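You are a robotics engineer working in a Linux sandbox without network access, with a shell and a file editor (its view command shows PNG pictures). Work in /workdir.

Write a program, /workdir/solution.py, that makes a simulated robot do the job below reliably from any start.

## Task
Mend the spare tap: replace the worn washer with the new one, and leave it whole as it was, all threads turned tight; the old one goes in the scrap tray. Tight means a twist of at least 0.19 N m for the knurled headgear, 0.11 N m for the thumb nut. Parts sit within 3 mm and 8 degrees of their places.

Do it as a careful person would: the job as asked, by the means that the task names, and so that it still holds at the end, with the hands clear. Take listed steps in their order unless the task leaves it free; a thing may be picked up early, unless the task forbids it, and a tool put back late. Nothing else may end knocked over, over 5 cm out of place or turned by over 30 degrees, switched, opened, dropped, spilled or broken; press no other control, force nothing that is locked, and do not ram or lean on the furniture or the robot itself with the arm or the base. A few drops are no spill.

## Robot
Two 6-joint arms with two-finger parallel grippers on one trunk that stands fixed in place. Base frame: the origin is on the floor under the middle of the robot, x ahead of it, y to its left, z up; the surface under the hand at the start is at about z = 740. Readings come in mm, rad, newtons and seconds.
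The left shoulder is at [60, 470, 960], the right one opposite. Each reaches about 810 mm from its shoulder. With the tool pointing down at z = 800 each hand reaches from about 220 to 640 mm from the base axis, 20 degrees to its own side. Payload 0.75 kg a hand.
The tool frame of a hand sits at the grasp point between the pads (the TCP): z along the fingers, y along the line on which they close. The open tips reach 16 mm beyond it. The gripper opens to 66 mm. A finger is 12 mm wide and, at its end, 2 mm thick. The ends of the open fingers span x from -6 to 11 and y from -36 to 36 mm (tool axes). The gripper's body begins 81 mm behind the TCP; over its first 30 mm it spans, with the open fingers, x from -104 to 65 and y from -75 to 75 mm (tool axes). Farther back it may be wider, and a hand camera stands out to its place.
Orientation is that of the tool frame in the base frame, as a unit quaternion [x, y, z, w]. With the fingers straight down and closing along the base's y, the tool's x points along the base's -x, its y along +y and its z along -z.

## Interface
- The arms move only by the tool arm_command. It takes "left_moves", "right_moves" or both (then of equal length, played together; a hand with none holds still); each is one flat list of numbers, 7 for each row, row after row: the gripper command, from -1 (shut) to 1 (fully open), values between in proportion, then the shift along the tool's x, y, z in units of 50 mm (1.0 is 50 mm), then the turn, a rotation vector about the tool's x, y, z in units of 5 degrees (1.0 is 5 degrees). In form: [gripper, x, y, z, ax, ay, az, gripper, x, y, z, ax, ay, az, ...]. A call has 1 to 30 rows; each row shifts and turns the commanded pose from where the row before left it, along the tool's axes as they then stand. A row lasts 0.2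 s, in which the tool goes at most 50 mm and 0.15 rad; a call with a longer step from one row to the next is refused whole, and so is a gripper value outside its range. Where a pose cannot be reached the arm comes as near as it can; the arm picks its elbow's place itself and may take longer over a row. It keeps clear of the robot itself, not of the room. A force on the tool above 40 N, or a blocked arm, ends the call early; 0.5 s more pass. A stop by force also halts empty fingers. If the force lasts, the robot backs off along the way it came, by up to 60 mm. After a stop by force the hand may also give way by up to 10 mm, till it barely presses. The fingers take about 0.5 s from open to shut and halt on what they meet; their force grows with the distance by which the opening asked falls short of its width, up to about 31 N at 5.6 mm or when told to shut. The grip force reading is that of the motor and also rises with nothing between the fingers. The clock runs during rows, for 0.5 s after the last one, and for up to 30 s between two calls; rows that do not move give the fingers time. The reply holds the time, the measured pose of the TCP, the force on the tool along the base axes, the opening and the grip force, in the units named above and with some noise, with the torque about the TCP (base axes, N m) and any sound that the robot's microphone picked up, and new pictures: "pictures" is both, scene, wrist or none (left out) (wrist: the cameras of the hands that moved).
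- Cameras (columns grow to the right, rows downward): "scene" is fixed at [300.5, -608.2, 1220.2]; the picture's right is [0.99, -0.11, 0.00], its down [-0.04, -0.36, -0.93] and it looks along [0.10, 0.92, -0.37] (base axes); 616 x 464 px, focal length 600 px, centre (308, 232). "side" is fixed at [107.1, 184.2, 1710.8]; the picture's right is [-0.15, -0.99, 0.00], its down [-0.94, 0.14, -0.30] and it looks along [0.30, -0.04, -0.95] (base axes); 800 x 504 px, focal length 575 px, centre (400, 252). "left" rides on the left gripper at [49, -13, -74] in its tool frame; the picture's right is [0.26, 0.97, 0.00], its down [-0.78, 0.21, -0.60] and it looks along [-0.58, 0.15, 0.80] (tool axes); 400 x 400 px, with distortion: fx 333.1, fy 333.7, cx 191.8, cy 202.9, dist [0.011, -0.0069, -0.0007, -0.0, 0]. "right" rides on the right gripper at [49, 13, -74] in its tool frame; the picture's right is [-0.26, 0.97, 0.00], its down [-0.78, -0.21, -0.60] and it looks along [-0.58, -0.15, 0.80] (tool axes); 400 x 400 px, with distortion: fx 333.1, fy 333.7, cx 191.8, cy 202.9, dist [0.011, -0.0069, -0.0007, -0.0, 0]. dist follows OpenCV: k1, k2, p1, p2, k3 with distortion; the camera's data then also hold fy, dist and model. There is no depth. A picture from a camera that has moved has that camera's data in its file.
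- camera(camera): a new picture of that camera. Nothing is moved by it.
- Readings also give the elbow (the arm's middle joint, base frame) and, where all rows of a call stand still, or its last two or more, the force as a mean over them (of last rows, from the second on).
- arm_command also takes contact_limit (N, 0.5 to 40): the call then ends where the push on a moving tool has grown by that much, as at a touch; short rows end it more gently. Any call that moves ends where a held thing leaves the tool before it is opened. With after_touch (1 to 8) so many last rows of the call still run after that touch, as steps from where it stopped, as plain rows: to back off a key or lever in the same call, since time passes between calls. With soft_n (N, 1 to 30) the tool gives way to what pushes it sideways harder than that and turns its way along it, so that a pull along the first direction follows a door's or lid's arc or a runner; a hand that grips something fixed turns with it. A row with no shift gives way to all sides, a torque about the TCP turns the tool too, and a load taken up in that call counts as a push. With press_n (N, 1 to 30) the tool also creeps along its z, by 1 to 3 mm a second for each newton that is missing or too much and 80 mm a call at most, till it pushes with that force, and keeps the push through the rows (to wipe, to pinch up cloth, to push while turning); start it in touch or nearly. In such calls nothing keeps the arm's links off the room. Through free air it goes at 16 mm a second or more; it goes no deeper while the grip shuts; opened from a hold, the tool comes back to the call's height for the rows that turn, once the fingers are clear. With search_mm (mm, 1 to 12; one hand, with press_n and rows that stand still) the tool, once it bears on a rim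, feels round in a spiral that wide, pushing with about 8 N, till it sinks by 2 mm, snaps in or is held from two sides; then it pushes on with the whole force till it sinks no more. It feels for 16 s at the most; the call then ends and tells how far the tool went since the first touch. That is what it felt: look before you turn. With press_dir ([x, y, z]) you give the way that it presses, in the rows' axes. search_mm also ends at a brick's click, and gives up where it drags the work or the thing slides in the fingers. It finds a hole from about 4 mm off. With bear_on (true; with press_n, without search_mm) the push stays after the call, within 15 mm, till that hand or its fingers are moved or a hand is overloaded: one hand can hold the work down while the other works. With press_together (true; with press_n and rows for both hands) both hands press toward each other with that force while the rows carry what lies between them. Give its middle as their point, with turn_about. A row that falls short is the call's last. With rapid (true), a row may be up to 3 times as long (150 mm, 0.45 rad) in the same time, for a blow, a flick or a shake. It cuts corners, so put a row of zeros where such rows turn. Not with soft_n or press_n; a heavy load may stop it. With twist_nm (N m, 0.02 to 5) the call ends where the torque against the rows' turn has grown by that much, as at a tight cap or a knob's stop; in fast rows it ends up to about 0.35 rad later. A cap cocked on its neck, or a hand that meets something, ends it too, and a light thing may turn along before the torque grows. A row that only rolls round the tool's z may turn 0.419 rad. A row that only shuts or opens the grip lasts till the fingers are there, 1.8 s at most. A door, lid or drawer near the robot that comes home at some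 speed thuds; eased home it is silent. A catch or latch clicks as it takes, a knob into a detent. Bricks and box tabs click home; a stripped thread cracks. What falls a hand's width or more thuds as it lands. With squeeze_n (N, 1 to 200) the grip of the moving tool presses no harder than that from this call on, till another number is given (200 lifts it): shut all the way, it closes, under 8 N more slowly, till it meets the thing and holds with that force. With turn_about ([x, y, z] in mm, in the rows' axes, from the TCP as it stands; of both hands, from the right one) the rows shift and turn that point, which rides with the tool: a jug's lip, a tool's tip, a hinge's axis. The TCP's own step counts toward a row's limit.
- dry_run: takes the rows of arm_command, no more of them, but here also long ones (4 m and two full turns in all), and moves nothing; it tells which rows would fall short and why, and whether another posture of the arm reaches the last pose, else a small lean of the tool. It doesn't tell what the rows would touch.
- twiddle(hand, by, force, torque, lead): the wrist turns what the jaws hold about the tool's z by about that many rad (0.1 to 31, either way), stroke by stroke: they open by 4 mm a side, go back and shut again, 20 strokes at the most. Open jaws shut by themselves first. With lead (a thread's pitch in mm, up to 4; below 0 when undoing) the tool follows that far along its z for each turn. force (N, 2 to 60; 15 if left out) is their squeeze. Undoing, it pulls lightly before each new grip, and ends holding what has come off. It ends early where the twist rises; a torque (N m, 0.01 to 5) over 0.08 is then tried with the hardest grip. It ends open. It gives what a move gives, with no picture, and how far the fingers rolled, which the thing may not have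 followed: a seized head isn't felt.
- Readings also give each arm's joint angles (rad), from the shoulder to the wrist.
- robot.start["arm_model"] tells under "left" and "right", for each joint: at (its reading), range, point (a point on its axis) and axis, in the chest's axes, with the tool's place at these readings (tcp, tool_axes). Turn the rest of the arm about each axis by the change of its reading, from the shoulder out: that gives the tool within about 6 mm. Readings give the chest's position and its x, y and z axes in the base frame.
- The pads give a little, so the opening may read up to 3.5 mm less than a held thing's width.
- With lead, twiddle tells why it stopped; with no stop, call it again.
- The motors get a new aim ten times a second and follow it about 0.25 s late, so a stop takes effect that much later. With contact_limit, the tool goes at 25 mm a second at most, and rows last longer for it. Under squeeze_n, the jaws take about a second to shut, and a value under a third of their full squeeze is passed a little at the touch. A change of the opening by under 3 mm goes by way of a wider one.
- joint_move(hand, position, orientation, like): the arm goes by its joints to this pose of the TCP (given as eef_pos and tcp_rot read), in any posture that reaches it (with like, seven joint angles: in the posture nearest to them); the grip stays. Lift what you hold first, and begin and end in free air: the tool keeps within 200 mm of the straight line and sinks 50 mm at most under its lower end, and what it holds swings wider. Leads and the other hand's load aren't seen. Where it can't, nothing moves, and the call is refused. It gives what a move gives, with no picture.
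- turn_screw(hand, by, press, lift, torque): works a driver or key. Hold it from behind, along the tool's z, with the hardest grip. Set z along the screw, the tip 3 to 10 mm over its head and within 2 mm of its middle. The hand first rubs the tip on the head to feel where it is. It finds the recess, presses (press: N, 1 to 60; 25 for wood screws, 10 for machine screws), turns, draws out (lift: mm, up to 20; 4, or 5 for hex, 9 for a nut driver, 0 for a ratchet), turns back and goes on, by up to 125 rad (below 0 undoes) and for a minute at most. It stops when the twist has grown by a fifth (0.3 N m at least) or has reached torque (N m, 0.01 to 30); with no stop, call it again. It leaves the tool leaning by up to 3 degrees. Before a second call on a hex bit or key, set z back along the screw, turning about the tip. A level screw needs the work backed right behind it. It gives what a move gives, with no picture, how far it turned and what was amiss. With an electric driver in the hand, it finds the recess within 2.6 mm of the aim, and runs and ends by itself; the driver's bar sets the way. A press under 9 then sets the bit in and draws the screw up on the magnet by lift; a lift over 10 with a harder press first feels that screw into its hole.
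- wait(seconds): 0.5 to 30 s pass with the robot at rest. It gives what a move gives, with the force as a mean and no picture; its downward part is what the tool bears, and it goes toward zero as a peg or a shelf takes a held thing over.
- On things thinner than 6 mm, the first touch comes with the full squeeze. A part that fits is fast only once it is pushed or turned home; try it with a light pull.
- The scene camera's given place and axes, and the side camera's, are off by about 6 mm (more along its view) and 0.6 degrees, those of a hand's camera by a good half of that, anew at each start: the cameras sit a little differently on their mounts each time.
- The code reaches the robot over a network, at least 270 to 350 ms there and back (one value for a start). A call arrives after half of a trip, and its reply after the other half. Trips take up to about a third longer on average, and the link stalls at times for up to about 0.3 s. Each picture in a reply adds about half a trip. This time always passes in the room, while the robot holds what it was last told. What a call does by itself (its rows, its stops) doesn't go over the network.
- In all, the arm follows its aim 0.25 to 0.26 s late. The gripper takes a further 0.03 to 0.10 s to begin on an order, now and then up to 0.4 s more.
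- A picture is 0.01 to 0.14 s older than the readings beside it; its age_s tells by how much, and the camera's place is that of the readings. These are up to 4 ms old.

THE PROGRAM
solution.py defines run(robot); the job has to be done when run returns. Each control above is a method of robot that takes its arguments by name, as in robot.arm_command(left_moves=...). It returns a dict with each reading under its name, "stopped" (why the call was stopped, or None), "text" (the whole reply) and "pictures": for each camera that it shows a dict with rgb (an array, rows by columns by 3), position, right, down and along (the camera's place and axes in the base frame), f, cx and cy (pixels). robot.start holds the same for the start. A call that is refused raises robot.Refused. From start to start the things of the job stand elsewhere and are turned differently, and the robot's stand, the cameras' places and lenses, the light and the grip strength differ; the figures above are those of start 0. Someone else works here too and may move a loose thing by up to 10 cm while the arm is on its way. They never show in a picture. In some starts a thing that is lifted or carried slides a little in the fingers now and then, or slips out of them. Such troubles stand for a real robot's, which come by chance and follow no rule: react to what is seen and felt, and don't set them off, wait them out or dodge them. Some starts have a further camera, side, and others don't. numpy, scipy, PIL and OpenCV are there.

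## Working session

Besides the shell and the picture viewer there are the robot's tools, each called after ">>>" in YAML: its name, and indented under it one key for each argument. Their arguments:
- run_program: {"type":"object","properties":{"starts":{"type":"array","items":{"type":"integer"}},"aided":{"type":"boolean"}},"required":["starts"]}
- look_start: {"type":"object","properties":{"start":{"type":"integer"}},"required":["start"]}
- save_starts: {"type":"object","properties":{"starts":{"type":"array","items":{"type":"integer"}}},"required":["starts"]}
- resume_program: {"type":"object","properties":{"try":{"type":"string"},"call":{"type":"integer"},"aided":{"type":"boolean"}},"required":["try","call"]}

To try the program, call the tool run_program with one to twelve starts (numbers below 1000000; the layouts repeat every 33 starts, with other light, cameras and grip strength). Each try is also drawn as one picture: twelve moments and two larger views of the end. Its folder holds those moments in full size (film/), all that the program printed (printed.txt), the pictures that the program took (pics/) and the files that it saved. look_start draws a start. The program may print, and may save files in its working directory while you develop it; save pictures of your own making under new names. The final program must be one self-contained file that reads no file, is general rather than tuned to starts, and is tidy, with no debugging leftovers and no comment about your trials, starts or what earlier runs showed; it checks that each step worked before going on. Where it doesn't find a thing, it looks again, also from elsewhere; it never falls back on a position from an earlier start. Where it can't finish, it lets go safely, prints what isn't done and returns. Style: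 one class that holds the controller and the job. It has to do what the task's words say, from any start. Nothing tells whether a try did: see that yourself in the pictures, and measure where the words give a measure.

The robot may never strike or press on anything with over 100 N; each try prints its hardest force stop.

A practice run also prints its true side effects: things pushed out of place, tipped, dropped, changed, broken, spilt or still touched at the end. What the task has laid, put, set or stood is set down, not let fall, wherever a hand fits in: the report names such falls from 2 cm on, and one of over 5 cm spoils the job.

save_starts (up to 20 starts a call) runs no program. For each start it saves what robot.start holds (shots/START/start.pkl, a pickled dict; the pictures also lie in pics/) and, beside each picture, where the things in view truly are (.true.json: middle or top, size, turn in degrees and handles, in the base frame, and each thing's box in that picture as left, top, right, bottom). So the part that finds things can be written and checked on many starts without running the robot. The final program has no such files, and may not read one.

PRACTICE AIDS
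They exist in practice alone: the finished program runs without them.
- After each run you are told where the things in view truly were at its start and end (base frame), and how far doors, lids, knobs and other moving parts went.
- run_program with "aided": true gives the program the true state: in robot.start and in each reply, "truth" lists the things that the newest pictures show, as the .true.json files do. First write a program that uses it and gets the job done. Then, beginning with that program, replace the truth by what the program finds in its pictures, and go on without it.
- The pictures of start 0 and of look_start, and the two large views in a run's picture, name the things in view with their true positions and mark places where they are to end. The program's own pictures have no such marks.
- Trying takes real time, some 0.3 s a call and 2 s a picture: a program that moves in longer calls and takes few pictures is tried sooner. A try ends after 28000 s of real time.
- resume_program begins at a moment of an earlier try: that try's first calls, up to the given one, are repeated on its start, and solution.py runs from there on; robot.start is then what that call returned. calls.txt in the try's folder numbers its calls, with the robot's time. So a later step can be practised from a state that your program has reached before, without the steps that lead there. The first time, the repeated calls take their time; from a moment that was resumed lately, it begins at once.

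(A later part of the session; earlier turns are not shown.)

```bash
cd /workdir && sed -n 1,500p dev/job.py
```

```text
from see import *


def hand_points(opening):
    """Points on the open fingers, the gripper's body, its camera and the wrist, in the tool's frame."""
    fingers = [block((-2 - 0.34 * back, 9 + 0.24 * back), np.outer((-1, 1), (opening / 2, opening / 2 + 3 + 0.42 * back)).ravel(),
                     (FINGERTIP - back,)) for back in range(0, 91, 10)]
    body = block(np.linspace(-104, 65, 12), np.linspace(-75, 75, 11), (-81, -111))
    wrist = block(np.linspace(-50, 50, 5), np.linspace(-50, 50, 5), (-135, -160, -185, -210))
    return np.vstack(fingers + [body, wrist, block((40, 60, 80), (-35, -13, 10), (-68,))])


class TapMender:
    def __init__(self, robot):
        self.robot = robot
        self.arms = {side: self.read_arm(side, model) for side, model in robot.start["arm_model"].items()}
        self.arm = self.arms["left"]
        self.take_in(robot.start)
        for arm in self.arms.values():
            arm.aim = arm.joints.copy()
        self.tap_guess, self.camera_mount, self.wood = np.eye(4), np.eye(4), WOOD
        self.tap_sights, self.finger_sights = [], []
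        self.mounted = ["worn washer", "headgear", "bell", "handle", "nut"]
        self.places, self.stood, self.upset = {}, {}, set()
        self.cluttered, self.false_leads, self.tried_grasps, self.tried_places = [], [], [], []
        self.held, self.in_hand, self.held_width = None, None, 0.0
        self.handle_yaw = 0.0
        self.cells = block(np.arange(100, 800, 5.0), np.arange(-400, 550, 5.0), (BENCH,)).reshape(190, 140, 3)
        self.bare, self.papered = np.zeros((2, 190, 140), bool)

    # ---- kinematics

    def read_arm(self, side, model):
        chest = frame(self.robot.start["chest position"], square(self.robot.start["chest axes"]))
        axes = np.array(model["axis"])[MOVING] @ chest[:3, :3].T
        return SimpleNamespace(
            side=side, at=np.array(model["at"])[MOVING], limits=np.array(model["range"])[MOVING],
            points=carry(chest, np.array(model["point"])[MOVING]), axes=unit(axes),
            tool=chest @ frame(model["tcp"], square(model["tool_axes"])), grip=1.0, stick=STICK.copy(), errors=np.zeros(15))

    def forward(self, joints, arm=None):
        """The tool's pose and Jacobian at these joint angles."""
        arm = arm or self.arm
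        pose, axes, points = np.eye(4), [], []
        for axis, point, angle in zip(arm.axes, arm.points, joints - arm.at):
            axes.append(pose[:3, :3] @ axis)
            points.append(carry(pose, point))
            spin = turn(axis * angle)
            pose = pose @ frame(point - spin @ point, spin)
        pose = pose @ arm.tool
        return pose, np.vstack([np.cross(axes, pose[:3, 3] - points).T, np.transpose(axes)])

    def inverse(self, pose, seed, arm=None):
        joints = np.array(seed, float)
        for _ in range(50):
            reached, jacobian = self.forward(joints, arm)
            step = np.linalg.lstsq(jacobian, gap(pose, reached), rcond=None)[0]
            joints += step * min(1, 0.3 / (abs(step).max() + 1e-12))
            if abs(step).max() < 1e-6:
                joints[5] = wrap(joints[5])
                return joints
        return None

    def true_tool(self, joints, errors):
        """errors: five joint offsets, the bench's height, the camera's mount (six), the tap's x, y and yaw."""
        return raised(self.forward(joints + np.r_[0, errors[:5]])[0], errors[5])

    def tool(self):
        return self.true_tool(self.arm.joints, self.arm.errors)

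    def tap(self, errors=None):
        errors = self.arm.errors if errors is None else errors
        return nudged(self.tap_guess, np.r_[errors[12:14], 0, 0, 0, errors[14]])

    def on_axis(self, height):
        return self.tap()[:3, 3] + UP * height

    def ground(self, point):
        """The height of what things rest on at a point: the tap's base plate, or else the bench."""
        x, y, _ = carry(np.linalg.inv(self.tap()), point)
        return BENCH + 5 * (-30 < x < 95 and abs(y) < 45)

    def bearing(self, point):
        return np.arctan2(*(point - self.arm.points[1])[1::-1])

    def outward(self, pose, distance):
        return frame(turn(UP * self.bearing(pose[:3, 3])) @ [distance, 0, 0]) @ pose

    def joints_for(self, pose):
        """The joint readings that put the tool at a pose, or None if it is out of reach."""
        arm = self.arm
        offsets, bearing = np.r_[0, arm.errors[:5]], self.bearing(pose[:3, 3])
        seed = np.r_[-bearing, 0.5, 1.3, 0, 1.3, wrap(yaw_of(pose) - bearing)]
        joints = self.inverse(raised(pose, -arm.errors[5]), seed)
        if joints is None or (joints - offsets < arm.limits[:, 0] + 0.03).any() or (joints - offsets > arm.limits[:, 1] - 0.03).any():
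            return None
        return joints - offsets

    # ---- motion

    def call(self, name, **arguments):
        try:
            reply = getattr(self.robot, name)(**arguments)
        except self.robot.Refused as refusal:
            self.arm.aim = self.arm.joints + SAG
            raise Setback(f"the robot refused an order ({refusal})") from None
        if "left_eef_pos" in reply:
            self.take_in(reply)
        return reply

    def take_in(self, reply):
        self.now = reply
        for side, arm in self.arms.items():
            pose = frame(reply[side + "_eef_pos"], Rotation.from_quat(reply[side + "_tcp_rot"]).as_matrix())
            read = np.array(reply[side + "_joint angles"])[MOVING]
            solved = self.inverse(pose, read, arm)
            arm.joints = read if solved is None or abs(solved - read).max() > 0.02 else solved
            arm.width, arm.torque = reply[side + "_width"], reply[side + "_torque"][2]

    def rows_to(self, aim, speed=240):
        """Rows that lead the commanded pose along a straight line to that of these joint angles."""
        start = self.arm.aim
        first, last = self.forward(start)[0], self.forward(aim)[0]
        way = last[:3, 3] - first[:3, 3]
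        count = int(np.ceil(max(np.linalg.norm(way) / (speed * 0.2), abs(aim - start).sum() / 0.14, 1e-6)))
        rows, here = [], first
        for share in np.arange(1, count + 1) / count:
            there = frame(first[:3, 3] + way * share, self.forward(start + (aim - start) * share)[0][:3, :3])
            step = np.linalg.inv(here) @ there
            rows.append(np.r_[self.arm.grip, step[:3, 3] / 50, np.degrees(turn_of(step[:3, :3])) / 5])
            here = there
        self.arm.aim = aim
        return rows

    def still(self, count):
        return [np.r_[self.arm.grip, np.zeros(6)]] * count

    def play(self, rows, **options):
        """Runs rows; False if they were cut short."""
        arm = self.arm
        for first in range(0, len(rows), 30):
            reply = self.call("arm_command", **{arm.side + "_moves": np.ravel(rows[first:first + 30]).tolist()}, **options)
            cut = bool(reply["stopped"]) or any("out of reach" in key for key in reply)
            if cut:
                arm.aim = arm.joints + SAG
            if self.held and arm.width < self.held_width - 4:
                name, self.held, self.held_width = self.held, self.held if arm.width > 3 else None, arm.width
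                raise Setback(f"the {name} slipped in the fingers")
            if cut:
                return False
        return True

    def drive(self, joints, speed=240, free=True):
        """Pushes each joint through its friction to its goal and then takes the push off, so that it stays there.
        In free air, what is left of the way tells where the motors really aim, and how much friction they have.
        Where a touch is expected, returns False if the arm was stopped."""
        arm = self.arm
        change = joints - arm.joints
        way = np.clip(change / 0.001, -1, 1)
        push = way * arm.stick * np.where(abs(change) > 0.02, SLIDE / STICK, 1)
        rows = self.rows_to(arm.joints + SAG + push) + self.rows_to(joints + SAG + push, speed)
        done = self.play(rows + self.still(2) + self.rows_to(joints + SAG))
        if free and not done:
            raise Setback("the arm was stopped on its way")
        if free:
            left, band = joints - arm.joints, STICK + 0.01
            arm.aim = arm.aim - 0.3 * left.clip(-0.01, 0.01) - 0.8 * (left - left.clip(-band, band))
            arm.stick = np.clip(arm.stick + 0.1 * left.clip(-0.01, 0.01) * way, 0.6 * STICK, 1.5 * STICK)
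        return done

    def move(self, pose, speed=240, free=True):
        joints = self.joints_for(pose)
        if joints is None:
            raise Setback("a place is out of reach")
        return self.drive(joints, speed, free)

    def miss(self, pose):
        """How far the foot of what is held (or else the fingertips) is from where a tool pose wants it."""
        point = frame(self.in_hand[:3, 3] if self.held else UP * 10)
        return gap(pose @ point, self.tool() @ point)

    def trim(self, pose, free=True):
        """Makes a small move with the shoulder and the wrist alone, at the price of a slight lean."""
        miss, tool = self.miss(pose), self.tool()
        if lean_of(tool) > 0.6:
            return self.move(pose, 30, free)
        lever = tool[:3, :3] @ (self.in_hand[:3, 3] if self.held else UP * 10)
        jacobian = self.forward(self.arm.joints + np.r_[0, self.arm.errors[:5]])[1]
        jacobian[:3] += np.cross(jacobian[3:].T, lever).T
        change = np.zeros(6)
        change[FINE] = np.linalg.solve(jacobian[[0, 1, 2, 5]][:, FINE], miss[[0, 1, 2, 5]] * [1, 1, abs(miss[2]) > 0.8, 1])
        return self.drive(self.arm.joints + change, 30, free)

    def settle(self, pose, across=0.6, along=1.5, tries=5):
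        for _ in range(tries):
            miss = self.miss(pose)
            if np.linalg.norm(miss[:3]) > 8.5 or np.hypot(*miss[3:5]) > 0.022:
                self.move(pose, 100)
            elif np.hypot(*miss[:2]) > across or abs(miss[2]) > along or abs(miss[5]) > 0.025:
                self.trim(pose)
            else:
                return

    def sink(self, pose):
        """Goes down towards a pose in short steps, until something holds the hand up; returns the height that is left."""
        for height in np.arange(0, -self.miss(pose)[2], 3.5)[::-1]:
            step = raised(pose, height)
            for lag in (1.5, 2.5, 2.5, 2.5):
                if self.miss(step)[2] < -lag and not self.trim(step, free=False):
                    return -self.miss(pose)[2]
            if self.miss(step)[2] < -2.5:
                break
        return -self.miss(pose)[2]

    def clear_height(self):
        """The height of the TCP at which the fingers and their load pass over the tap and the loose parts."""
        top = max([85] + [PARTS[name].seat + height_of(name) for name in self.mounted])
        return top + (22 if self.held else 12) + max(FINGERTIP, np.linalg.norm(self.in_hand[:3, 3]) if self.held else 0)

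    def move_above(self, pose, height, speed=240):
        """Goes to a height over a pose, a little nearer to the shoulder if the arm is too short for that."""
        poses = [self.outward(at_height(pose, height), -inward) for inward in range(0, 31, 10)]
        self.move(next((near for near in poses if self.joints_for(near) is not None), poses[0]), speed)

    def travel(self, pose):
        """Goes up, across and down to a pose."""
        here, height = self.tool(), max(self.clear_height(), pose[2, 3] - BENCH)
        if apart(here[:3, 3], pose[:3, 3]) > 12 or abs(gap(pose, here)[3:]).max() > 0.2:
            if here[2, 3] < BENCH + self.clear_height() - 4:
                self.move_above(here, self.clear_height())
            if pose[2, 3] < BENCH + height - 1:
                self.move_above(pose, height)
        self.move(pose)

        self.arm.grip = float(np.clip(2 * opening / OPEN - 1, -1, 1))
        if opening:
            self.held = None
        self.play(self.still(2))

    def roll(self, angle, step=0.41, **options):
        """Rolls the tool about its own axis, anticlockwise from above; False if it was stopped."""
        count = int(abs(angle) / step) + 1
        self.arm.aim = self.arm.aim + np.r_[np.zeros(5), angle]
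        return self.play([np.r_[self.arm.grip, np.zeros(5), -np.degrees(angle / count) / 5]] * count + self.still(1), **options)

    # ---- looking

    def look(self):
        arm = self.arm
        view = make_view(self.call("camera", camera=arm.side)["pictures"][arm.side])
        view.joints, view.width = arm.joints.copy(), arm.width
        view.mount = np.linalg.inv(self.forward(view.joints)[0]) @ view.given
        return self.placed(view)

    def placed(self, view):
        """Sets a view's colours and camera pose by the newest calibration."""
        view.smooth = balanced(view.raw, self.wood)
        view.maps = colour_maps(view)
        view.camera = nudged(view.mount, self.arm.errors[6:12])
        view.pose = self.true_tool(view.joints, self.arm.errors) @ view.camera
        view.blocked = finger_depths(view, view.camera, view.width)
        return view

    def look_at_load(self):
        """Takes a picture, sees in it whether the held part has slid down in the fingers, and masks that part.
        A part that was picked up fallen is masked whichever way it points."""
        view, shape = self.look(), SHAPES[self.held]
        if lean_of(self.in_hand) > 0.7:
            middle = height_of(self.held) / 2
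            shape = [(None, ball(np.hypot(radius_of(self.held), middle) + 5) + UP * middle)]
        else:
            narrowed = self.held_width < PARTS[self.held].width - 4
            poses = [self.in_hand @ frame(-UP * slide) for slide in range(70 if narrowed else 24)]
            scores = [likeness(view, np.linalg.inv(pose) @ view.camera, shape) for pose in poses]
            if max(scores) > max(0.45 if narrowed else 0.6, scores[0] + 0.17):
                self.in_hand = poses[np.argmax(scores)]
        screen(view, shape, self.tool() @ self.in_hand)
        return view

    def grip_is_deep(self):
        size = PARTS[self.held]
        return self.held_width > size.width - 4 and self.in_hand[2, 3] < size.hold + 9

    def sweep(self, reach, height, bearings):
        """Tool poses that look down on the bench from a given distance and bearings from the shoulder."""
        for bearing in bearings:
            out, slope = np.array([np.cos(bearing), np.sin(bearing), 0]), 0.21
            along, right = out * np.sin(slope) - UP * np.cos(slope), np.cross(UP, out)
            camera = frame(self.arm.points[1] + reach * out, np.c_[right, np.cross(along, right), along])
            yield at_height(camera, height) @ np.linalg.inv(self.camera_mount)

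    def pictures(self, poses):
        for pose in poses:
            if self.joints_for(pose) is not None:
                self.travel(pose)
                yield self.look_at_load() if self.held else self.look()

    def spot(self, view, name, false_leads=()):
        """The best sighting, in one picture, of a loose thing on the bench or on the tap's base plate."""
        screen(view, self.tap_shape()[2:], self.tap())
        for other, pose in self.places.items():
            may_hold_it = other == "tray" and name != "bell"
            if other != name and not may_hold_it and likeness(view, np.linalg.inv(pose) @ view.pose, SHAPES[other]) > 0.6:
                screen(view, SHAPES[other], pose)
        sightings = [seen for poses in rests(name, name in self.upset) for seen in locate(view, name, poses)]
        if name in self.places:
            sightings.append(refit(view, name, self.places[name], 1.5, (10, 6, 3, 2)))
        for seen in sightings:
            points = carry(seen.pose, points_of(name))
            towards = view.pose[:3, 3] - points.mean(0)
            seen.pose = frame(towards / towards[2] * max(self.ground(points.mean(0)) - points[:, 2].min(), 0)) @ seen.pose
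            seen.score -= (0.12 if name == "bell" else 0.05) * lying(seen.pose)
            seen.score -= 0.2 * sum(apart(seen.pose[:3, 3], lead) < 25 for lead in false_leads)
        sightings = [seen for seen in sightings if self.on_bench(name, seen.pose[:3, 3])]
        return max(sightings + [NOTHING], key=lambda seen: seen.score)

    def search(self, name):
        """Looks over the whole bench, and closely around the tap, for a loose thing."""
        best, above = NOTHING, self.on_axis(max(self.clear_height(), 175))
        rounds = [self.sweep(*sweep, self.facing(np.array([0, 0.28, -0.28, -0.56, 0.56]))) for sweep in SWEEPS]
        rounds.insert(1, [downward(above, self.facing(roll)) @ frame([65, 0, 0]) for roll in (-2.3, -0.75, 0.75, 2.3)])
        self.places.pop(name, None)
        for poses, enough in zip(rounds, (0.72, 0.72, 0.62, 0.45)):
            for view in self.pictures(poses):
                self.chart(view)
                best = max(best, self.spot(view, name, self.false_leads), key=lambda sighting: sighting.score)
                if best.score > 0.8:
                    break
            if best.score > enough:
                self.places[name] = best.pose
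                return
            self.upset.add(name)
        raise Setback(f"the {name} is nowhere to be seen")

    def stayed(self, name, view):
        """Brings the place of a loose thing up to date from a picture; True if it is about where it was."""
        seen = self.spot(view, name)
        change = gap(seen.pose, self.places[name])
        spin = wrap(change[5], 2 * np.pi if lying(seen.pose) else np.pi / 2) * shows_turn(name, seen.pose)
        near = abs(change[:3]).max() < 10 and abs(spin) < 0.3 and abs(seen.pose[2, 2] - self.places[name][2, 2]) < 0.1
        if seen.score < (0.45 if near else 0.6):
            self.false_leads.append(self.places[name][:3, 3])
            self.search(name)
            return False
        self.places[name] = seen.pose
        return near

    def tap_shape(self):
        stack = [(None, points + UP * PARTS[name].seat) for name in self.mounted for _, points in SHAPES[name]]
        return SHAPES["body"] + stack

    def recentre(self, view):
        """Shifts the tap to where a picture from close by shows it."""
        camera, fingertips = np.linalg.inv(self.tap()) @ view.pose, np.linalg.inv(view.camera) @ frame(UP * 25)
        fit = fit_pose(view, camera, np.r_[3, 3, 3, 0.004, 0.004, 0.004], plate_edges, (8, 5, 3, 2))
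        if fit and fit.count > 30 and fit.share > 0.9:
            error = gap(self.tap() @ fit.pose @ fingertips, view.pose @ fingertips)[:2]
            self.arm.errors[12:14] -= 0.5 * error.clip(-2, 2)

    # ---- getting one's bearings

    def calibrate(self):
        """Finds the errors of the joint readings and the camera's mount, and the tap's pose, from all sights so far."""
        doubt = np.r_[np.radians([1, 1, 3.5, 3.5, 3.5]), 8, 4, 4, 4, np.radians([0.3] * 3), 60, 60, 0.3]

        def residuals(x):
            errors = x * doubt
            to_tap = np.linalg.inv(self.tap(errors))
            return np.concatenate(
                [x] + [weight @ gap(to_tap @ self.true_tool(view.joints, errors) @ nudged(view.mount, errors[6:12]), pose)
                       for view, pose, weight in self.tap_sights]
                + [weight @ gap(nudged(view.mount, errors[6:12]), pose) for view, pose, weight in self.finger_sights])
        result = least_squares(residuals, least_squares(residuals, self.arm.errors / doubt, max_nfev=10).x,
                               loss="soft_l1", f_scale=2, max_nfev=20)
        self.arm.errors = result.x * doubt
        return np.sqrt(np.mean(result.fun ** 2))

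    def sight_tap(self, view, tap, doubt, reaches):
        """Fits the camera's pose to the base plate of a tap at about this pose."""
        fit = fit_pose(view, np.linalg.inv(tap) @ view.pose, doubt * np.r_[1, 1, 1, 0.004, 0.004, 0.004], plate_edges, reaches)
        if fit and fit.count > 40 and fit.share > 0.75:
            return (view, *weighed(view, fit, np.r_[0.3, 0.3, 0.3, np.radians([0.06] * 3)]))

    def sight_fingers(self, view):
        reaches = (8, 3, 2) if self.finger_sights else (35, 20, 8, 3, 2)
        fit = fit_pose(view, view.camera, np.r_[4, 4, 4, np.radians([0.3] * 3)], finger_edges, reaches)
        if fit and fit.count > 30 and fit.share > 0.7:
            return (view, *weighed(view, fit, np.r_[0.3, 0.3, 0.3, np.radians([0.5] * 3)]))

    def find_tap(self):
        """Looks over the bench until the tap shows, and calibrates roughly on it; returns the pictures."""
        survey = []
        for reach, height in SWEEPS:
            views = list(self.pictures(self.sweep(reach, height, np.radians([-20, -34, -48, -62, -76]))))
            survey += views
            self.wood = wood_colour(survey)
            for view in map(self.placed, views):
                for seen in locate(view, "tap", rests("tap")[0])[:2]:
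                    sight = self.sight_tap(view, seen.pose, 30, (14, 8, 5, 3, 2))
                    if sight and likeness(view, sight[1], SHAPES["tap"]) > 0.55:
                        self.tap_guess = upright(seen.pose[:3, 3], yaw_of(seen.pose))
                        self.tap_sights.append(sight)
            if self.tap_sights:
                self.calibrate()
                return survey
        raise Setback("the tap is nowhere to be seen")

    def study_tap(self, yaw, back, height):
        """Takes one calibration picture of the tap's base plate and of the fingers."""
        self.travel(self.tap() @ downward(UP * height, np.radians(yaw)) @ frame([back, 0, 0]))
        view = self.look()
        reaches = (20, 10, 5, 3, 2) if len(self.tap_sights) < 5 else (10, 5, 3, 2)
        self.tap_sights += filter(None, [self.sight_tap(view, self.tap(), reaches[0] / 2, reaches)])
        self.finger_sights += filter(None, [self.sight_fingers(view)])
        self.calibrate()
        return view

    def get_bearings(self):
        self.arm = self.arms["right"]
        self.move(downward(self.arm.points[1] + [190, 70, 140], 0.3))
        self.arm = self.arms["left"]
        self.camera_mount = self.look().mount
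        self.tap_sights, self.finger_sights, self.arm.errors = [], [], np.zeros(15)
        survey = self.find_tap()
        views = survey + [self.study_tap(*pose) for pose in (
            (-20, 40, 250), (0, 30, 215), (0, 90, 185), (0, 70, 260), (60, 20, 220), (-60, 70, 200), (-120, 20, 220),
            (-90, 110, 185), (-170, 10, 200), (-45, 0, 195))]
        self.tap_sights = list(filter(None, [self.sight_tap(self.placed(view), self.tap(), 3, (5, 3, 2)) for view in views]))
        if len(self.tap_sights) < 8 or not self.finger_sights or self.calibrate() > 2:
            raise Setback("the pictures of the tap do not agree")
        for view in map(self.placed, survey):
            self.chart(view)
        for name in ("tray", "new washer"):
            best = max((self.spot(view, name) for view in survey), key=lambda sighting: sighting.score)
            if best.score > 0.7:
                self.places[name] = best.pose
            else:
                self.search(name)

    # ---- room on the bench

    def on_map(self, points):
        return (points[:, :2] - self.cells[0, 0, :2]) / 5

    def on_bench(self, name, point):
        """Whether a point is within reach and has bare wood near it: very near for the bell, as the room is grey too."""
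        radius, cells = (40, 90) if name == "bell" else (80, 200)
        return apart(point, self.arm.points[1]) < 680 and self.bare[apart(self.cells, point) < radius].sum() > cells

    def chart(self, view):
        """Notes where a picture shows bare wood, and where paper."""
        pixels = project(view, self.cells)
        seen = inside(view, pixels)
        self.bare |= seen & (sample(view.maps["wood"], pixels) > 0.5) & np.isinf(sample(view.blocked, pixels, 0))
        self.papered |= seen & (sample(view.maps["pale"] * (1 - view.maps["dark"]), pixels) > 0.5)

    def footprint(self, points):
        hull = cv2.convexHull(np.rint(self.on_map(points)).astype(np.int32))
        return cv2.fillConvexPoly(np.zeros(self.bare.shape), hull, 1)

    def heights(self, without):
        """A map of how high things may stand: 0 where bare wood was seen, and just beyond the bench's edges."""
        bench = self.footprint(self.cells[ndimage.binary_opening(self.bare, iterations=3)])
        sheet = ndimage.binary_opening(ndimage.binary_closing(self.papered & ~self.bare, iterations=2), iterations=5)
        heights = 50 * np.maximum(bench, sheet) * ~self.bare + np.minimum(14 * ndimage.distance_transform_edt(sheet), 250)
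        heights[self.cells[..., 0] < 150] = 100
        for place in self.cluttered[-6:]:
            heights = np.maximum(heights, 50 * (apart(self.cells, place) < 35))
        if without in self.places:
            heights[apart(self.cells, self.places[without][:3, 3]) < radius_of(without) + 12] = 0
        things = [(self.tap_shape(), self.tap())] + [(SHAPES[name], pose) for name, pose in self.places.items() if name != without]
        pieces = [carry(pose, points) for shape, pose in things for _, points in shape]
        known = np.max([self.footprint(points) * (points[:, 2].max() - BENCH) for points in pieces], axis=0)
        return np.where(known > 0, known, heights)

    def vacant(self, heights):
        return (heights == 0) & self.bare & (self.cells[..., 0] >= 210)

    def roomiest(self, choices, heights, opening):
        """Of some (cost, tool pose) choices, the cheapest, counting against each its lack of room and of reach."""
        points, heights = hand_points(opening), ndimage.maximum_filter(heights, 3)
        ranked = []
        for cost, pose in choices:
            hand = carry(pose, points)
            below = sample(heights, self.on_map(hand), 0)
            depth = (np.where(below > 0, below + 8, -0.06 * points[:, 2]) + BENCH - hand[:, 2]).clip(0)
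            ranked.append((cost + 2 * depth.max() + 0.03 * (depth ** 2).sum(), pose))
        best = (np.inf, None)
        for cost, pose in sorted(ranked, key=lambda choice: choice[0]):
            if cost < best[0] and self.joints_for(pose) is not None:
                for spare, penalty in ((5, 15), (30, 0)):
                    if self.joints_for(self.outward(at_height(pose, self.clear_height()), spare)) is not None:
                        best = min(best, (cost + penalty, pose), key=lambda choice: choice[0])
        if best[1] is None:
            raise Setback("a place is out of reach")
        return best

    def rolls(self, point):
        """The yaws that the tool can take at a point, each with its cost."""
```

```bash
cd /workdir && sed -n 500,973p dev/job.py
```

```text
        """The yaws that the tool can take at a point, each with its cost."""
        return [(3 * abs(roll), self.bearing(point) + roll) for roll in np.radians(np.arange(-150, 151, 15))]

    def settings(self, place, heights):
        """The tool poses that set the held part down at a place, each with its cost and that of gripping the part again.
        A fallen part that cannot be stood up from its present grip is laid so that the next grip will do."""
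        name, rolls = self.held, self.rolls(place)
        later = self.roomiest([(cost, self.gripping(name, place, yaw)) for cost, yaw in rolls], heights, OPEN)[0]
        for cost, yaw in rolls:
            pose = self.carrying(place, yaw)
            tilt = np.cross(UP, (pose @ self.in_hand)[:3, 2])
            with suppress(Setback):
                if np.linalg.norm(tilt) > 0.5:
                    laid = upright(place, np.arctan2(-tilt[0], tilt[1])) @ resting(name, [0, np.pi / 2, 0])
                    around = carry(laid, lathe(*[(30, z) for z in np.linspace(-15, height_of(name) + 15, 8)]))
                    later = self.roomiest(self.side_grasps(name, laid, STEEPEST), heights, OPEN)[0]
                    later += 1000 * (1 - sample(self.vacant(heights), self.on_map(around), 0).mean())
                yield cost + later, pose

    def free_place(self, name):
        """A bare piece of bench near the tap, with room to grip the held part again, and the tool's yaw to stand it there."""
        heights = self.heights(name)
        room = 5 * ndimage.distance_transform_edt(self.vacant(heights)) - radius_of("handle")
        reach = apart(self.cells, self.arm.points[1])
        costs = 0.2 * apart(self.cells, self.tap()[:3, 3]) + (35 - room).clip(0) + (abs(reach - 385) - 85).clip(0)
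        costs += sum(40 * (apart(self.cells, place) < 40) for place in self.tried_places)
        costs[(room < 10) | (reach > 620)] = np.inf
        options = []
        while len(options) < 20 and np.isfinite(costs.min()):
            cell = np.unravel_index(costs.argmin(), costs.shape)
            place = self.cells[cell]
            with suppress(Setback):
                cost, pose = self.roomiest(self.settings(place, heights), heights, PARTS[name].opening)
                options.append((costs[cell] + cost, pose, place))
            costs[apart(self.cells, place) < 25] = np.inf
        if not options:
            raise Setback("there is no room on the bench")
        _, pose, place = min(options, key=lambda option: option[0])
        self.tried_places.append(place)
        return place, yaw_of(pose)

    # ---- handling

    def gripping(self, name, place, yaw, lean=0.0):
        """The tool pose that grips a part whose foot is at a place, as deep as the fingertips have room."""
        size = PARTS[name]
        lowest = self.ground(place) + FINGERTIP + 1 + 3 * abs(lean)
        if size.thread and name in self.mounted:
            lowest = BENCH + size.thread.lowest
        pads = np.r_[place[:2], max(place[2] + size.hold, lowest) - 10]
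        return downward(pads, yaw) @ frame(axes=turn([0, -lean, 0])) @ frame([-size.ahead, 0, -10])

    def carrying(self, place, yaw):
        """The tool pose that stands the held part at a place, or lays it there if the hand cannot lean far enough."""
        tool = np.linalg.inv(self.in_hand)
        lean = lean_of(tool)
        steepest = np.interp(tool[2, 0] / (np.sin(lean) + 1e-9), (-1, 0, 1), LEANS)
        if lean > steepest:
            tilt = lean - steepest if lean < steepest + 0.4 else max(lean - steepest, np.pi / 2)
            tool = resting(self.held, np.cross(UP, tool[:3, 2]) * tilt / np.sin(lean)) @ tool
        return upright(place, yaw - yaw_of(tool)) @ tool

    def close_on(self, name, pose):
        self.set_grip(0)
        in_hand = np.linalg.inv(self.tool()) @ pose
        by_its_ends = abs(in_hand[1, 2]) > 0.7
        if abs(self.arm.width - (height_of(name) if by_its_ends else PARTS[name].width)) > 4:
            self.set_grip(PARTS[name].opening)
            raise Setback(f"the fingers missed the {name}")
        self.held, self.in_hand, self.held_width = name, in_hand, self.arm.width

    def wanted_lean(self, name):
        """Parts are gripped from straight above, but the worn washer with the tool leaning out if the tray is far off."""
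        far = apart(self.places.get("tray", self.tap())[:3, 3], self.arm.points[1]) if name == "worn washer" else 0
        return np.radians(np.clip((far - 465) / 3.5, 0, 30))

    def top_grasps(self, name, pose):
        """The grasps of a standing part, each with its cost."""
        for cost, yaw in self.rolls(pose[:3, 3]):
            if name == "handle":
                yaw += wrap(yaw_of(pose) - yaw, np.pi / 2)
            for lean in np.radians(np.arange(-20, 51, 10)):
                extra = abs(lean - self.wanted_lean(name)) * (30 if "washer" in name else 330)
                yield cost + extra, self.gripping(name, pose[:3, 3], yaw, lean)

    def side_grasps(self, name, pose, least=-STEEPEST):
        """The grasps across a fallen part; the more they lean towards its top, the better it can be stood up.
        Where there is no room for these, a short part can be taken by its ends."""
        size, ways = PARTS[name], [(0, 0, -1), (10, np.pi, 1)]
        if height_of(name) < size.opening - 15:
            ways += [(120, np.pi / 2, -1), (120, -np.pi / 2, -1)]
        place = carry(pose, UP * size.waist) - UP * (size.hold - 10)
        for cost, angle, sign in ways:
            for lean in np.arange(STEEPEST, least - 0.01, -STEEPEST / 5):
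                yield cost + 100 * (STEEPEST - lean), self.gripping(name, place, yaw_of(pose) + angle, sign * lean)

    def best_grasp(self, name):
        """The best grasp of a loose part; one that was tried before counts for less."""
        grasps = self.side_grasps if lying(self.places[name]) else self.top_grasps
        choices = [(cost + 25 * sum(alike(pose, tried) for tried in self.tried_grasps), pose)
                   for cost, pose in grasps(name, self.places[name])]
        self.tried_grasps.append(self.roomiest(choices, self.heights(name), PARTS[name].opening)[1])
        return self.tried_grasps[-1]

    def approach(self, name):
        """Opens the hand over a loose part, looking for it anew on the way; returns the grasp in the part's frame."""
        self.set_grip(OPEN)
        if name not in self.places:
            self.search(name)
        for _ in range(5):
            expected, grasp = self.places[name], self.best_grasp(name)
            self.travel(grasp @ frame([15, 0, -65]))
            if self.stayed(name, self.look()):
                change = wrap(yaw_of(self.places[name]) - yaw_of(expected), np.pi / 2) * shows_turn(name, expected)
                self.places[name] = upright(self.places[name][:3, 3], change) @ frame(axes=expected[:3, :3])
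                return np.linalg.inv(expected) @ grasp
        raise Setback(f"the {name} is not where it was seen")

    def fetch(self, name):
        """Picks a loose part up; puts it back if it slides in the fingers as it is lifted."""
        relative = self.approach(name)
        self.set_grip(PARTS[name].opening)
        self.settle(raised(self.places[name] @ relative, height_of(name) + FINGERTIP + 6 - PARTS[name].hold), 1.5, 3, 3)
        self.move(self.places[name] @ relative, 80)
        view = self.look()
        seen = refit(view, name, self.places[name], 1, (12, 6, 3, 2))
        if seen.score < 0.5:
            raise Setback(f"the {name} is not between the fingers")
        self.settle(seen.pose @ relative, 0.8, 1.5, 4)
        self.close_on(name, seen.pose)
        closed = self.look()
        pose = refit(closed, name, seen.pose, 0.5, (5, 3, 2)).pose
        if name == "headgear" and not lying(pose):
            scores = square_scores(view, seen.pose[:3, 3]) + square_scores(closed, pose[:3, 3])
            pose = upright(pose[:3, 3], SQUARE_TURNS[scores.argmax()])
        self.in_hand = gripped = np.linalg.inv(self.tool()) @ pose
        with suppress(Setback):
            self.move(raised(self.tool(), 25), 80)
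        if self.held:
            self.look_at_load()
            if lying(pose) or self.held_width > PARTS[name].width - 4 and self.in_hand[2, 3] < gripped[2, 3] + 7:
                del self.places[name]
                return
            self.let_down(pose[:3, 3], yaw_of(self.tool()))
        raise Setback(f"the {name} slipped in the fingers")

    def let_down(self, place, yaw):
        """Lowers the held part until it stands at a place just below it, and lets go of it."""
        name, pose = self.held, self.carrying(place, yaw)
        if self.miss(pose)[2] < -12:
            self.move(raised(pose, 9), 60, free=False)
        if self.sink(raised(pose, -2)) > 20:
            raise Setback(f"something is in the way of the {name}")
        standing = self.tool() @ self.in_hand
        self.places[name] = upright(np.r_[standing[:2, 3], place[2]], yaw_of(standing))
        self.set_grip(PARTS[name].opening)
        self.move(raised(self.tool(), 30), 80)

    def stand(self, place, yaw):
        self.stood[self.held] = place
        self.travel(self.carrying(place + UP * 35, yaw))
        self.let_down(place, yaw)

    def look_past(self, place, yaw):
        """A picture, past the held part and on its way, of the place where it is to stand."""
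        pose = self.gripping(self.held, place, yaw, self.wanted_lean(self.held))
        asides = [at_height(pose @ frame([45, side, -140]), max(self.clear_height(), 170)) for side in (-80, 50)]
        here = self.tool()[:3, 3]
        self.travel(min(asides, key=lambda aside: (self.joints_for(aside) is None, apart(aside[:3, 3], here))))
        view = self.look_at_load()
        screen(view, self.tap_shape(), self.tap())
        return view

    def stand_on_bench(self):
        for _ in range(5):
            place, yaw = self.free_place(self.held)
            view = self.look_past(place, yaw)
            pixels = project(view, self.cells[apart(self.cells, place) < radius_of(self.held) + 10])
            pixels = pixels[inside(view, pixels) & np.isinf(sample(view.blocked, pixels, 0))]
            if (sample(view.maps["wood"], pixels) < 0.3).sum() < 8:
                return self.stand(place, yaw)
            self.cluttered.append(place)
        raise Setback("there is no room on the bench")

    def stand_on(self, base, level):
        """Stands the held part on the middle of a loose thing, after a look at whether that is still there."""
        place = self.places[base][:3, 3] + UP * level
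        choices = [(cost, self.carrying(place, yaw)) for cost, yaw in self.rolls(place)]
        yaw = yaw_of(self.roomiest(choices, self.heights(base), PARTS[self.held].opening)[1])
        if not self.stayed(base, self.look_past(place, yaw)):
            raise Setback(f"the {base} is not where it was seen")
        self.stand(self.places[base][:3, 3] + UP * level, yaw)

    def set_aside(self):
        """The flat handle goes on top of the nut, where the fingers can reach down past it."""
        if self.held != "handle":
            self.stand_on_bench()
        elif "nut" in self.places and np.linalg.norm(self.places["nut"][:3, 3] - self.stood["nut"]) < 11:
            self.stand_on("nut", height_of("nut"))
        else:
            self.stand_on_bench()
            self.fetch("nut")
            self.stand_on_bench()
            raise Setback("the nut had left its place")

    def scrap(self):
        """Stands the worn washer in the scrap tray and sees that it is there."""
        if "tray" not in self.places:
            self.search("tray")
        if lean_of(self.in_hand) < self.wanted_lean("worn washer") - 0.25:
            self.stand_on_bench()
            raise Setback("the worn washer needs a grip that reaches farther")
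        self.stand_on("tray", 4)
        middle = self.places["tray"][:3, 3]
        above = self.gripping("worn washer", middle, self.bearing(middle), self.wanted_lean("worn washer"))
        self.travel(at_height(above @ frame([25, 0, -120]), 175))
        view = self.look()
        tray = draw(view, np.linalg.inv(self.places["tray"]) @ view.pose, SHAPES["tray"])[0] >= 0
        if view.maps["green"][tray].sum() < 100:
            del self.places["worn washer"]
            raise Setback("the worn washer is not in the tray")

    # ---- work on the tap

    def facing(self, roll=0.0):
        return self.bearing(self.tap()[:3, 3]) + roll

    def inspect(self, name):
        """Looks at a part on the tap from above; returns its sighting."""
        size, shape = PARTS[name], SHAPES["spindle" if name == "headgear" else name]
        self.travel(downward(self.on_axis(self.clear_height()), self.facing(-0.5)) @ frame([12, 0, 0]))
        view = self.look()
        self.recentre(view)
        if "washer" in name:
            seat = self.on_axis(size.seat)
            hole = project(view, seat + lathe((3, 0)))
            return SimpleNamespace(pose=upright(seat), score=sample(view.maps[shape[0][0]], hole).mean(), rise=0)
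        doubt = np.r_[0.4, 0.4, 4, 1e-5, 1e-5, 0.15 if name == "handle" else 1e-5]
        starts = [upright(self.on_axis(size.seat + rise), yaw_of(rest)) for rise in (0, 6, 12) for rest in rests(name)[0]]
        start = max(starts, key=lambda pose: likeness(view, np.linalg.inv(pose) @ view.pose, shape))
        seen = fit_shape(view, shape, start, doubt, view.pose, (8, 4, 2))
        seen.rise = seen.pose[2, 3] - BENCH - size.seat
        return seen

    def square_yaw(self):
        """The turn of the spindle's square on the tap, from three sides."""
        scores = 0
        for roll in (-1.1, -0.5, 0.1):
            self.travel(downward(self.on_axis(168), self.facing(roll)))
            scores += square_scores(self.look(), self.on_axis(PARTS["headgear"].seat))
        return SQUARE_TURNS[scores.argmax()]

    def reach_for(self, name, foot, yaw):
        """Comes down on a part of the tap with open fingers."""
        grasp = self.gripping(name, self.on_axis(foot), yaw, self.wanted_lean(name))
        self.set_grip(PARTS[name].opening)
        self.travel(at_height(grasp, self.clear_height()))
        self.settle(raised(grasp, 25), 1.2, 3, 3)
        self.move(grasp, 80)
        self.settle(grasp, 0.8, 1.5, 4)

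    def roll_back(self, name, roll):
        """Lets go of a threaded part and rolls the wrist to an angle, with the fingers around it."""
        self.set_grip(PARTS[name].opening)
        tool = self.tool()
        if apart(tool[:3, 3], self.on_axis(0)) > 4.5:
            self.settle(downward(self.on_axis(tool[2, 3] - BENCH), yaw_of(tool)), 2, 3, 3)
        self.roll(roll - self.arm.joints[5])

    def regrip(self, name, foot, roll):
        self.roll_back(name, roll)
        grasp = self.gripping(name, self.on_axis(foot), self.facing(roll))
        self.settle(downward(grasp[:3, 3], yaw_of(self.tool())), 1.0, 1.8, 3)
        self.close_on(name, upright(self.on_axis(foot), yaw_of(self.tool())))

    def comes_up(self):
        """Pulls lightly; True if the held part follows."""
        before = self.tool()
        for height in (7.5, 9.5, 11.5):
            self.trim(raised(before, height), free=False)
            if self.tool()[2, 3] > before[2, 3] + 3.5:
                return True
        self.drive(self.arm.joints.copy(), free=False)
        return False

    def unscrew(self, name, rise):
        size, thread = PARTS[name], PARTS[name].thread
        self.reach_for(name, size.seat + rise, self.facing(-STROKE / 2))
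        for _ in range(2 * int(thread.length / thread.pitch * 2 * np.pi / STROKE) + 4):
            self.regrip(name, size.seat + min(rise, thread.length), -STROKE / 2)
            if rise >= thread.length and self.comes_up():
                return
            self.roll(STROKE)
            rise += thread.pitch * STROKE / (2 * np.pi)
        raise Setback(f"the {name} does not come undone")

    def take_from_tap(self, name):
        size, seen = PARTS[name], self.inspect(name)
        if seen.score < 0.3:
            raise Setback(f"the {name} is not seen on the tap")
        if size.thread:
            self.unscrew(name, seen.rise if seen.rise > 1.5 else 0)
        else:
            yaw = self.facing()
            if name == "handle":
                self.handle_yaw = yaw_of(seen.pose)
                yaw += wrap(self.handle_yaw - yaw, np.pi / 2)
            self.reach_for(name, size.seat, yaw)
            self.close_on(name, upright(self.on_axis(size.seat), yaw_of(seen.pose)))
        self.draw_out()
        self.mounted.remove(name)

    def draw_out(self):
        """Lifts the held part straight up until it is free of the tap."""
        yaw, foot = yaw_of(self.tool()), (self.tool() @ self.in_hand)[2, 3] - BENCH
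        top = PARTS[self.held].entry + 10
        for height in np.linspace(foot, top, int(max(top - foot, 0) / 14) + 2)[1:]:
            pose = self.carrying(self.on_axis(height), yaw)
            self.move(pose, 50)
            if np.hypot(*self.miss(pose)[:2]) > 2:
                self.trim(pose)
            if self.miss(pose)[2] > 12:
                raise Setback(f"the {self.held} sticks")

    def goes_on(self, yaw, offset):
        """Lowers the held part on to the tap; True if it gets down to its seat, or catches on its thread."""
        size = PARTS[self.held]
        end = size.seat + (size.thread.length if size.thread else 0)
        self.settle(self.carrying(self.on_axis(size.entry + 7) + offset, yaw), across=1)
        if self.sink(self.carrying(self.on_axis(end - 5) + offset, yaw)) > 12:
            return False
        if size.thread:
            self.roll(-STROKE / 2 - self.arm.joints[5], twist_nm=0.15)
        return not (size.thread and self.comes_up())

    def offer(self, name):
        """Brings the held part on to the tap, trying places around the middle if it does not go on at once."""
        yaw = self.facing({"nut": STROKE / 2, "headgear": STROKE / 2 - 0.8}.get(name, 0))
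        if name in ("handle", "headgear"):
            yaw += wrap(self.handle_yaw - yaw_of(self.carrying(np.zeros(3), yaw) @ self.in_hand), np.pi / 2)
        self.travel(self.carrying(self.on_axis(PARTS[name].entry + 22), yaw))
        self.recentre(self.look_at_load())
        if not self.grip_is_deep():
            raise Setback(f"the {name} has slid too far in the fingers")
        for offset in ((0, 0), (1.2, 0), (-1.2, 0), (0, 1), (0, -1), (2.4, 0), (-2.4, 0)):
            if self.goes_on(yaw, turn(UP * yaw) @ np.r_[offset, 0]):
                return
            self.draw_out()
            self.roll(wrap(yaw - self.facing()) - self.arm.joints[5])
        raise Setback(f"the {name} does not go on")

    def tighten(self, name):
        """Turns on in small steps until the twist, less the wrist's own friction, is well above what is asked."""
        size = PARTS[name]
        self.roll_back(name, 1.5)
        idle = []
        for _ in range(4):
            self.roll(-0.05)
            idle.append(self.arm.torque)
        self.regrip(name, size.seat, self.arm.joints[5] - 0.05)
        start, twists = self.tool()[:3, 3], [0]
        for _ in range(14):
            self.roll(-0.06)
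            twists.append(self.arm.torque - np.mean(idle[1:]))
            if min(twists[-2:]) > 1.6 * size.thread.tight or apart(self.tool()[:3, 3], start) > 2:
                break
        return np.convolve(twists, [0.5, 0.5]).max() > 1.2 * size.thread.tight

    def screw_home(self, name, rise):
        """Long quick strokes at first; towards the end slow ones, each short enough for one call with its twist stop."""
        size, thread = PARTS[name], PARTS[name].thread
        for _ in range(int(thread.length / thread.pitch * 2 * np.pi / STROKE) + 10):
            stroke, step = (STROKE, 0.41) if rise > 1.5 * thread.pitch else (3.4, 0.12)
            self.regrip(name, size.seat + max(rise, 0), stroke / 2)
            free = self.roll(-stroke, step, twist_nm=0.15) and apart(self.tool()[:3, 3], self.on_axis(0)) < 5
            rise -= thread.pitch * (stroke / 2 - self.arm.joints[5]) / (2 * np.pi)
            if (not free or rise < -thread.pitch) and self.tighten(name):
                return
        raise Setback(f"the {name} does not come tight")

    def put_on(self, name):
        size = PARTS[name]
        if self.held:
            self.set_aside()
        if name in self.mounted:
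            self.take_off(name)
        if name == "handle":
            self.handle_yaw = self.square_yaw()
        self.fetch(name)
        if not self.grip_is_deep() or lean_of(self.in_hand) > (0.6 if "washer" in name else 0.1):
            raise Setback(f"the {name} needs a better grip")
        self.offer(name)
        self.mounted.append(name)
        if size.thread:
            self.screw_home(name, size.thread.length - 0.8 * size.thread.pitch)
        self.set_grip(size.opening)
        self.move(raised(self.tool(), 20), 60)
        seen = self.inspect(name)
        if seen.score < 0.3 or abs(seen.rise) > 4:
            raise Setback(f"the {name} is not seated")

    def take_off(self, name):
        if name in self.mounted:
            self.take_from_tap(name)
        elif not self.held:
            self.fetch(name)
        if name == "worn washer":
            self.scrap()
        else:
            self.set_aside()

    # ---- the job

    def back_off(self):
        """Lets go of what is part of the tap, and lifts the hand clear."""
        if self.held and self.held not in self.mounted:
            self.look_at_load()
        elif self.arm.grip == -1:
            self.set_grip(PARTS[self.held].opening if self.held else 50)
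        self.move_above(self.tool(), max(self.clear_height(), self.tool()[2, 3] - BENCH), 80)

    def recover(self, name):
        """Gets the hand clear after a setback, and looks whether a part that has left the fingers is on the tap."""
        self.upset.add(name)
        self.back_off()
        if name and not self.held and name not in self.places:
            self.mounted = [other for other in self.mounted if other != name] + [name]
            if self.inspect(name).score < 0.3:
                self.mounted.remove(name)

    def persist(self, step, name=None):
        """Tries a step again and again; a loose part that keeps giving trouble is searched for anew."""
        self.false_leads, self.tried_grasps, self.tried_places = [], [], []
        for attempt in range(14):
            try:
                if attempt:
                    self.recover(name)
                if attempt % 4 == 3 and name in self.places:
                    self.false_leads.append(self.places.pop(name)[:3, 3])
                return step(name) if name else step()
            except (Setback, ValueError, cv2.error) as trouble:
                print(f"Setback: {trouble}.")
        raise Setback("a step keeps failing")

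    def empty_hand(self):
        self.back_off()
        if self.held:
            self.stand(*self.free_place(self.held))

    def withdraw(self):
        """Sets down what may still be in the hand, and takes the open hand away."""
        try:
            self.persist(self.empty_hand)
            self.set_grip(OPEN)
            self.travel(downward(self.arm.points[1] + [290, -150, 100], 0))
        except Setback as trouble:
            print(f"The hand stays where it is because {trouble}.")

    def mend(self):
        steps = [("finding the tap", self.get_bearings, None)]
        steps += [(f"taking off the {name}", self.take_off, name) for name in reversed(self.mounted)]
        steps += [(f"fitting the {name}", self.put_on, name) for name in ["new washer"] + self.mounted[1:]]
        try:
            while steps:
                self.persist(*steps[0][1:])
                steps.pop(0)
            print("The tap is mended.")
        except Setback as trouble:
            print(f"Stopped because {trouble}. Not done: {', '.join(step[0] for step in steps)}.")
        self.withdraw()


def run(robot):
    TapMender(robot).mend()
```

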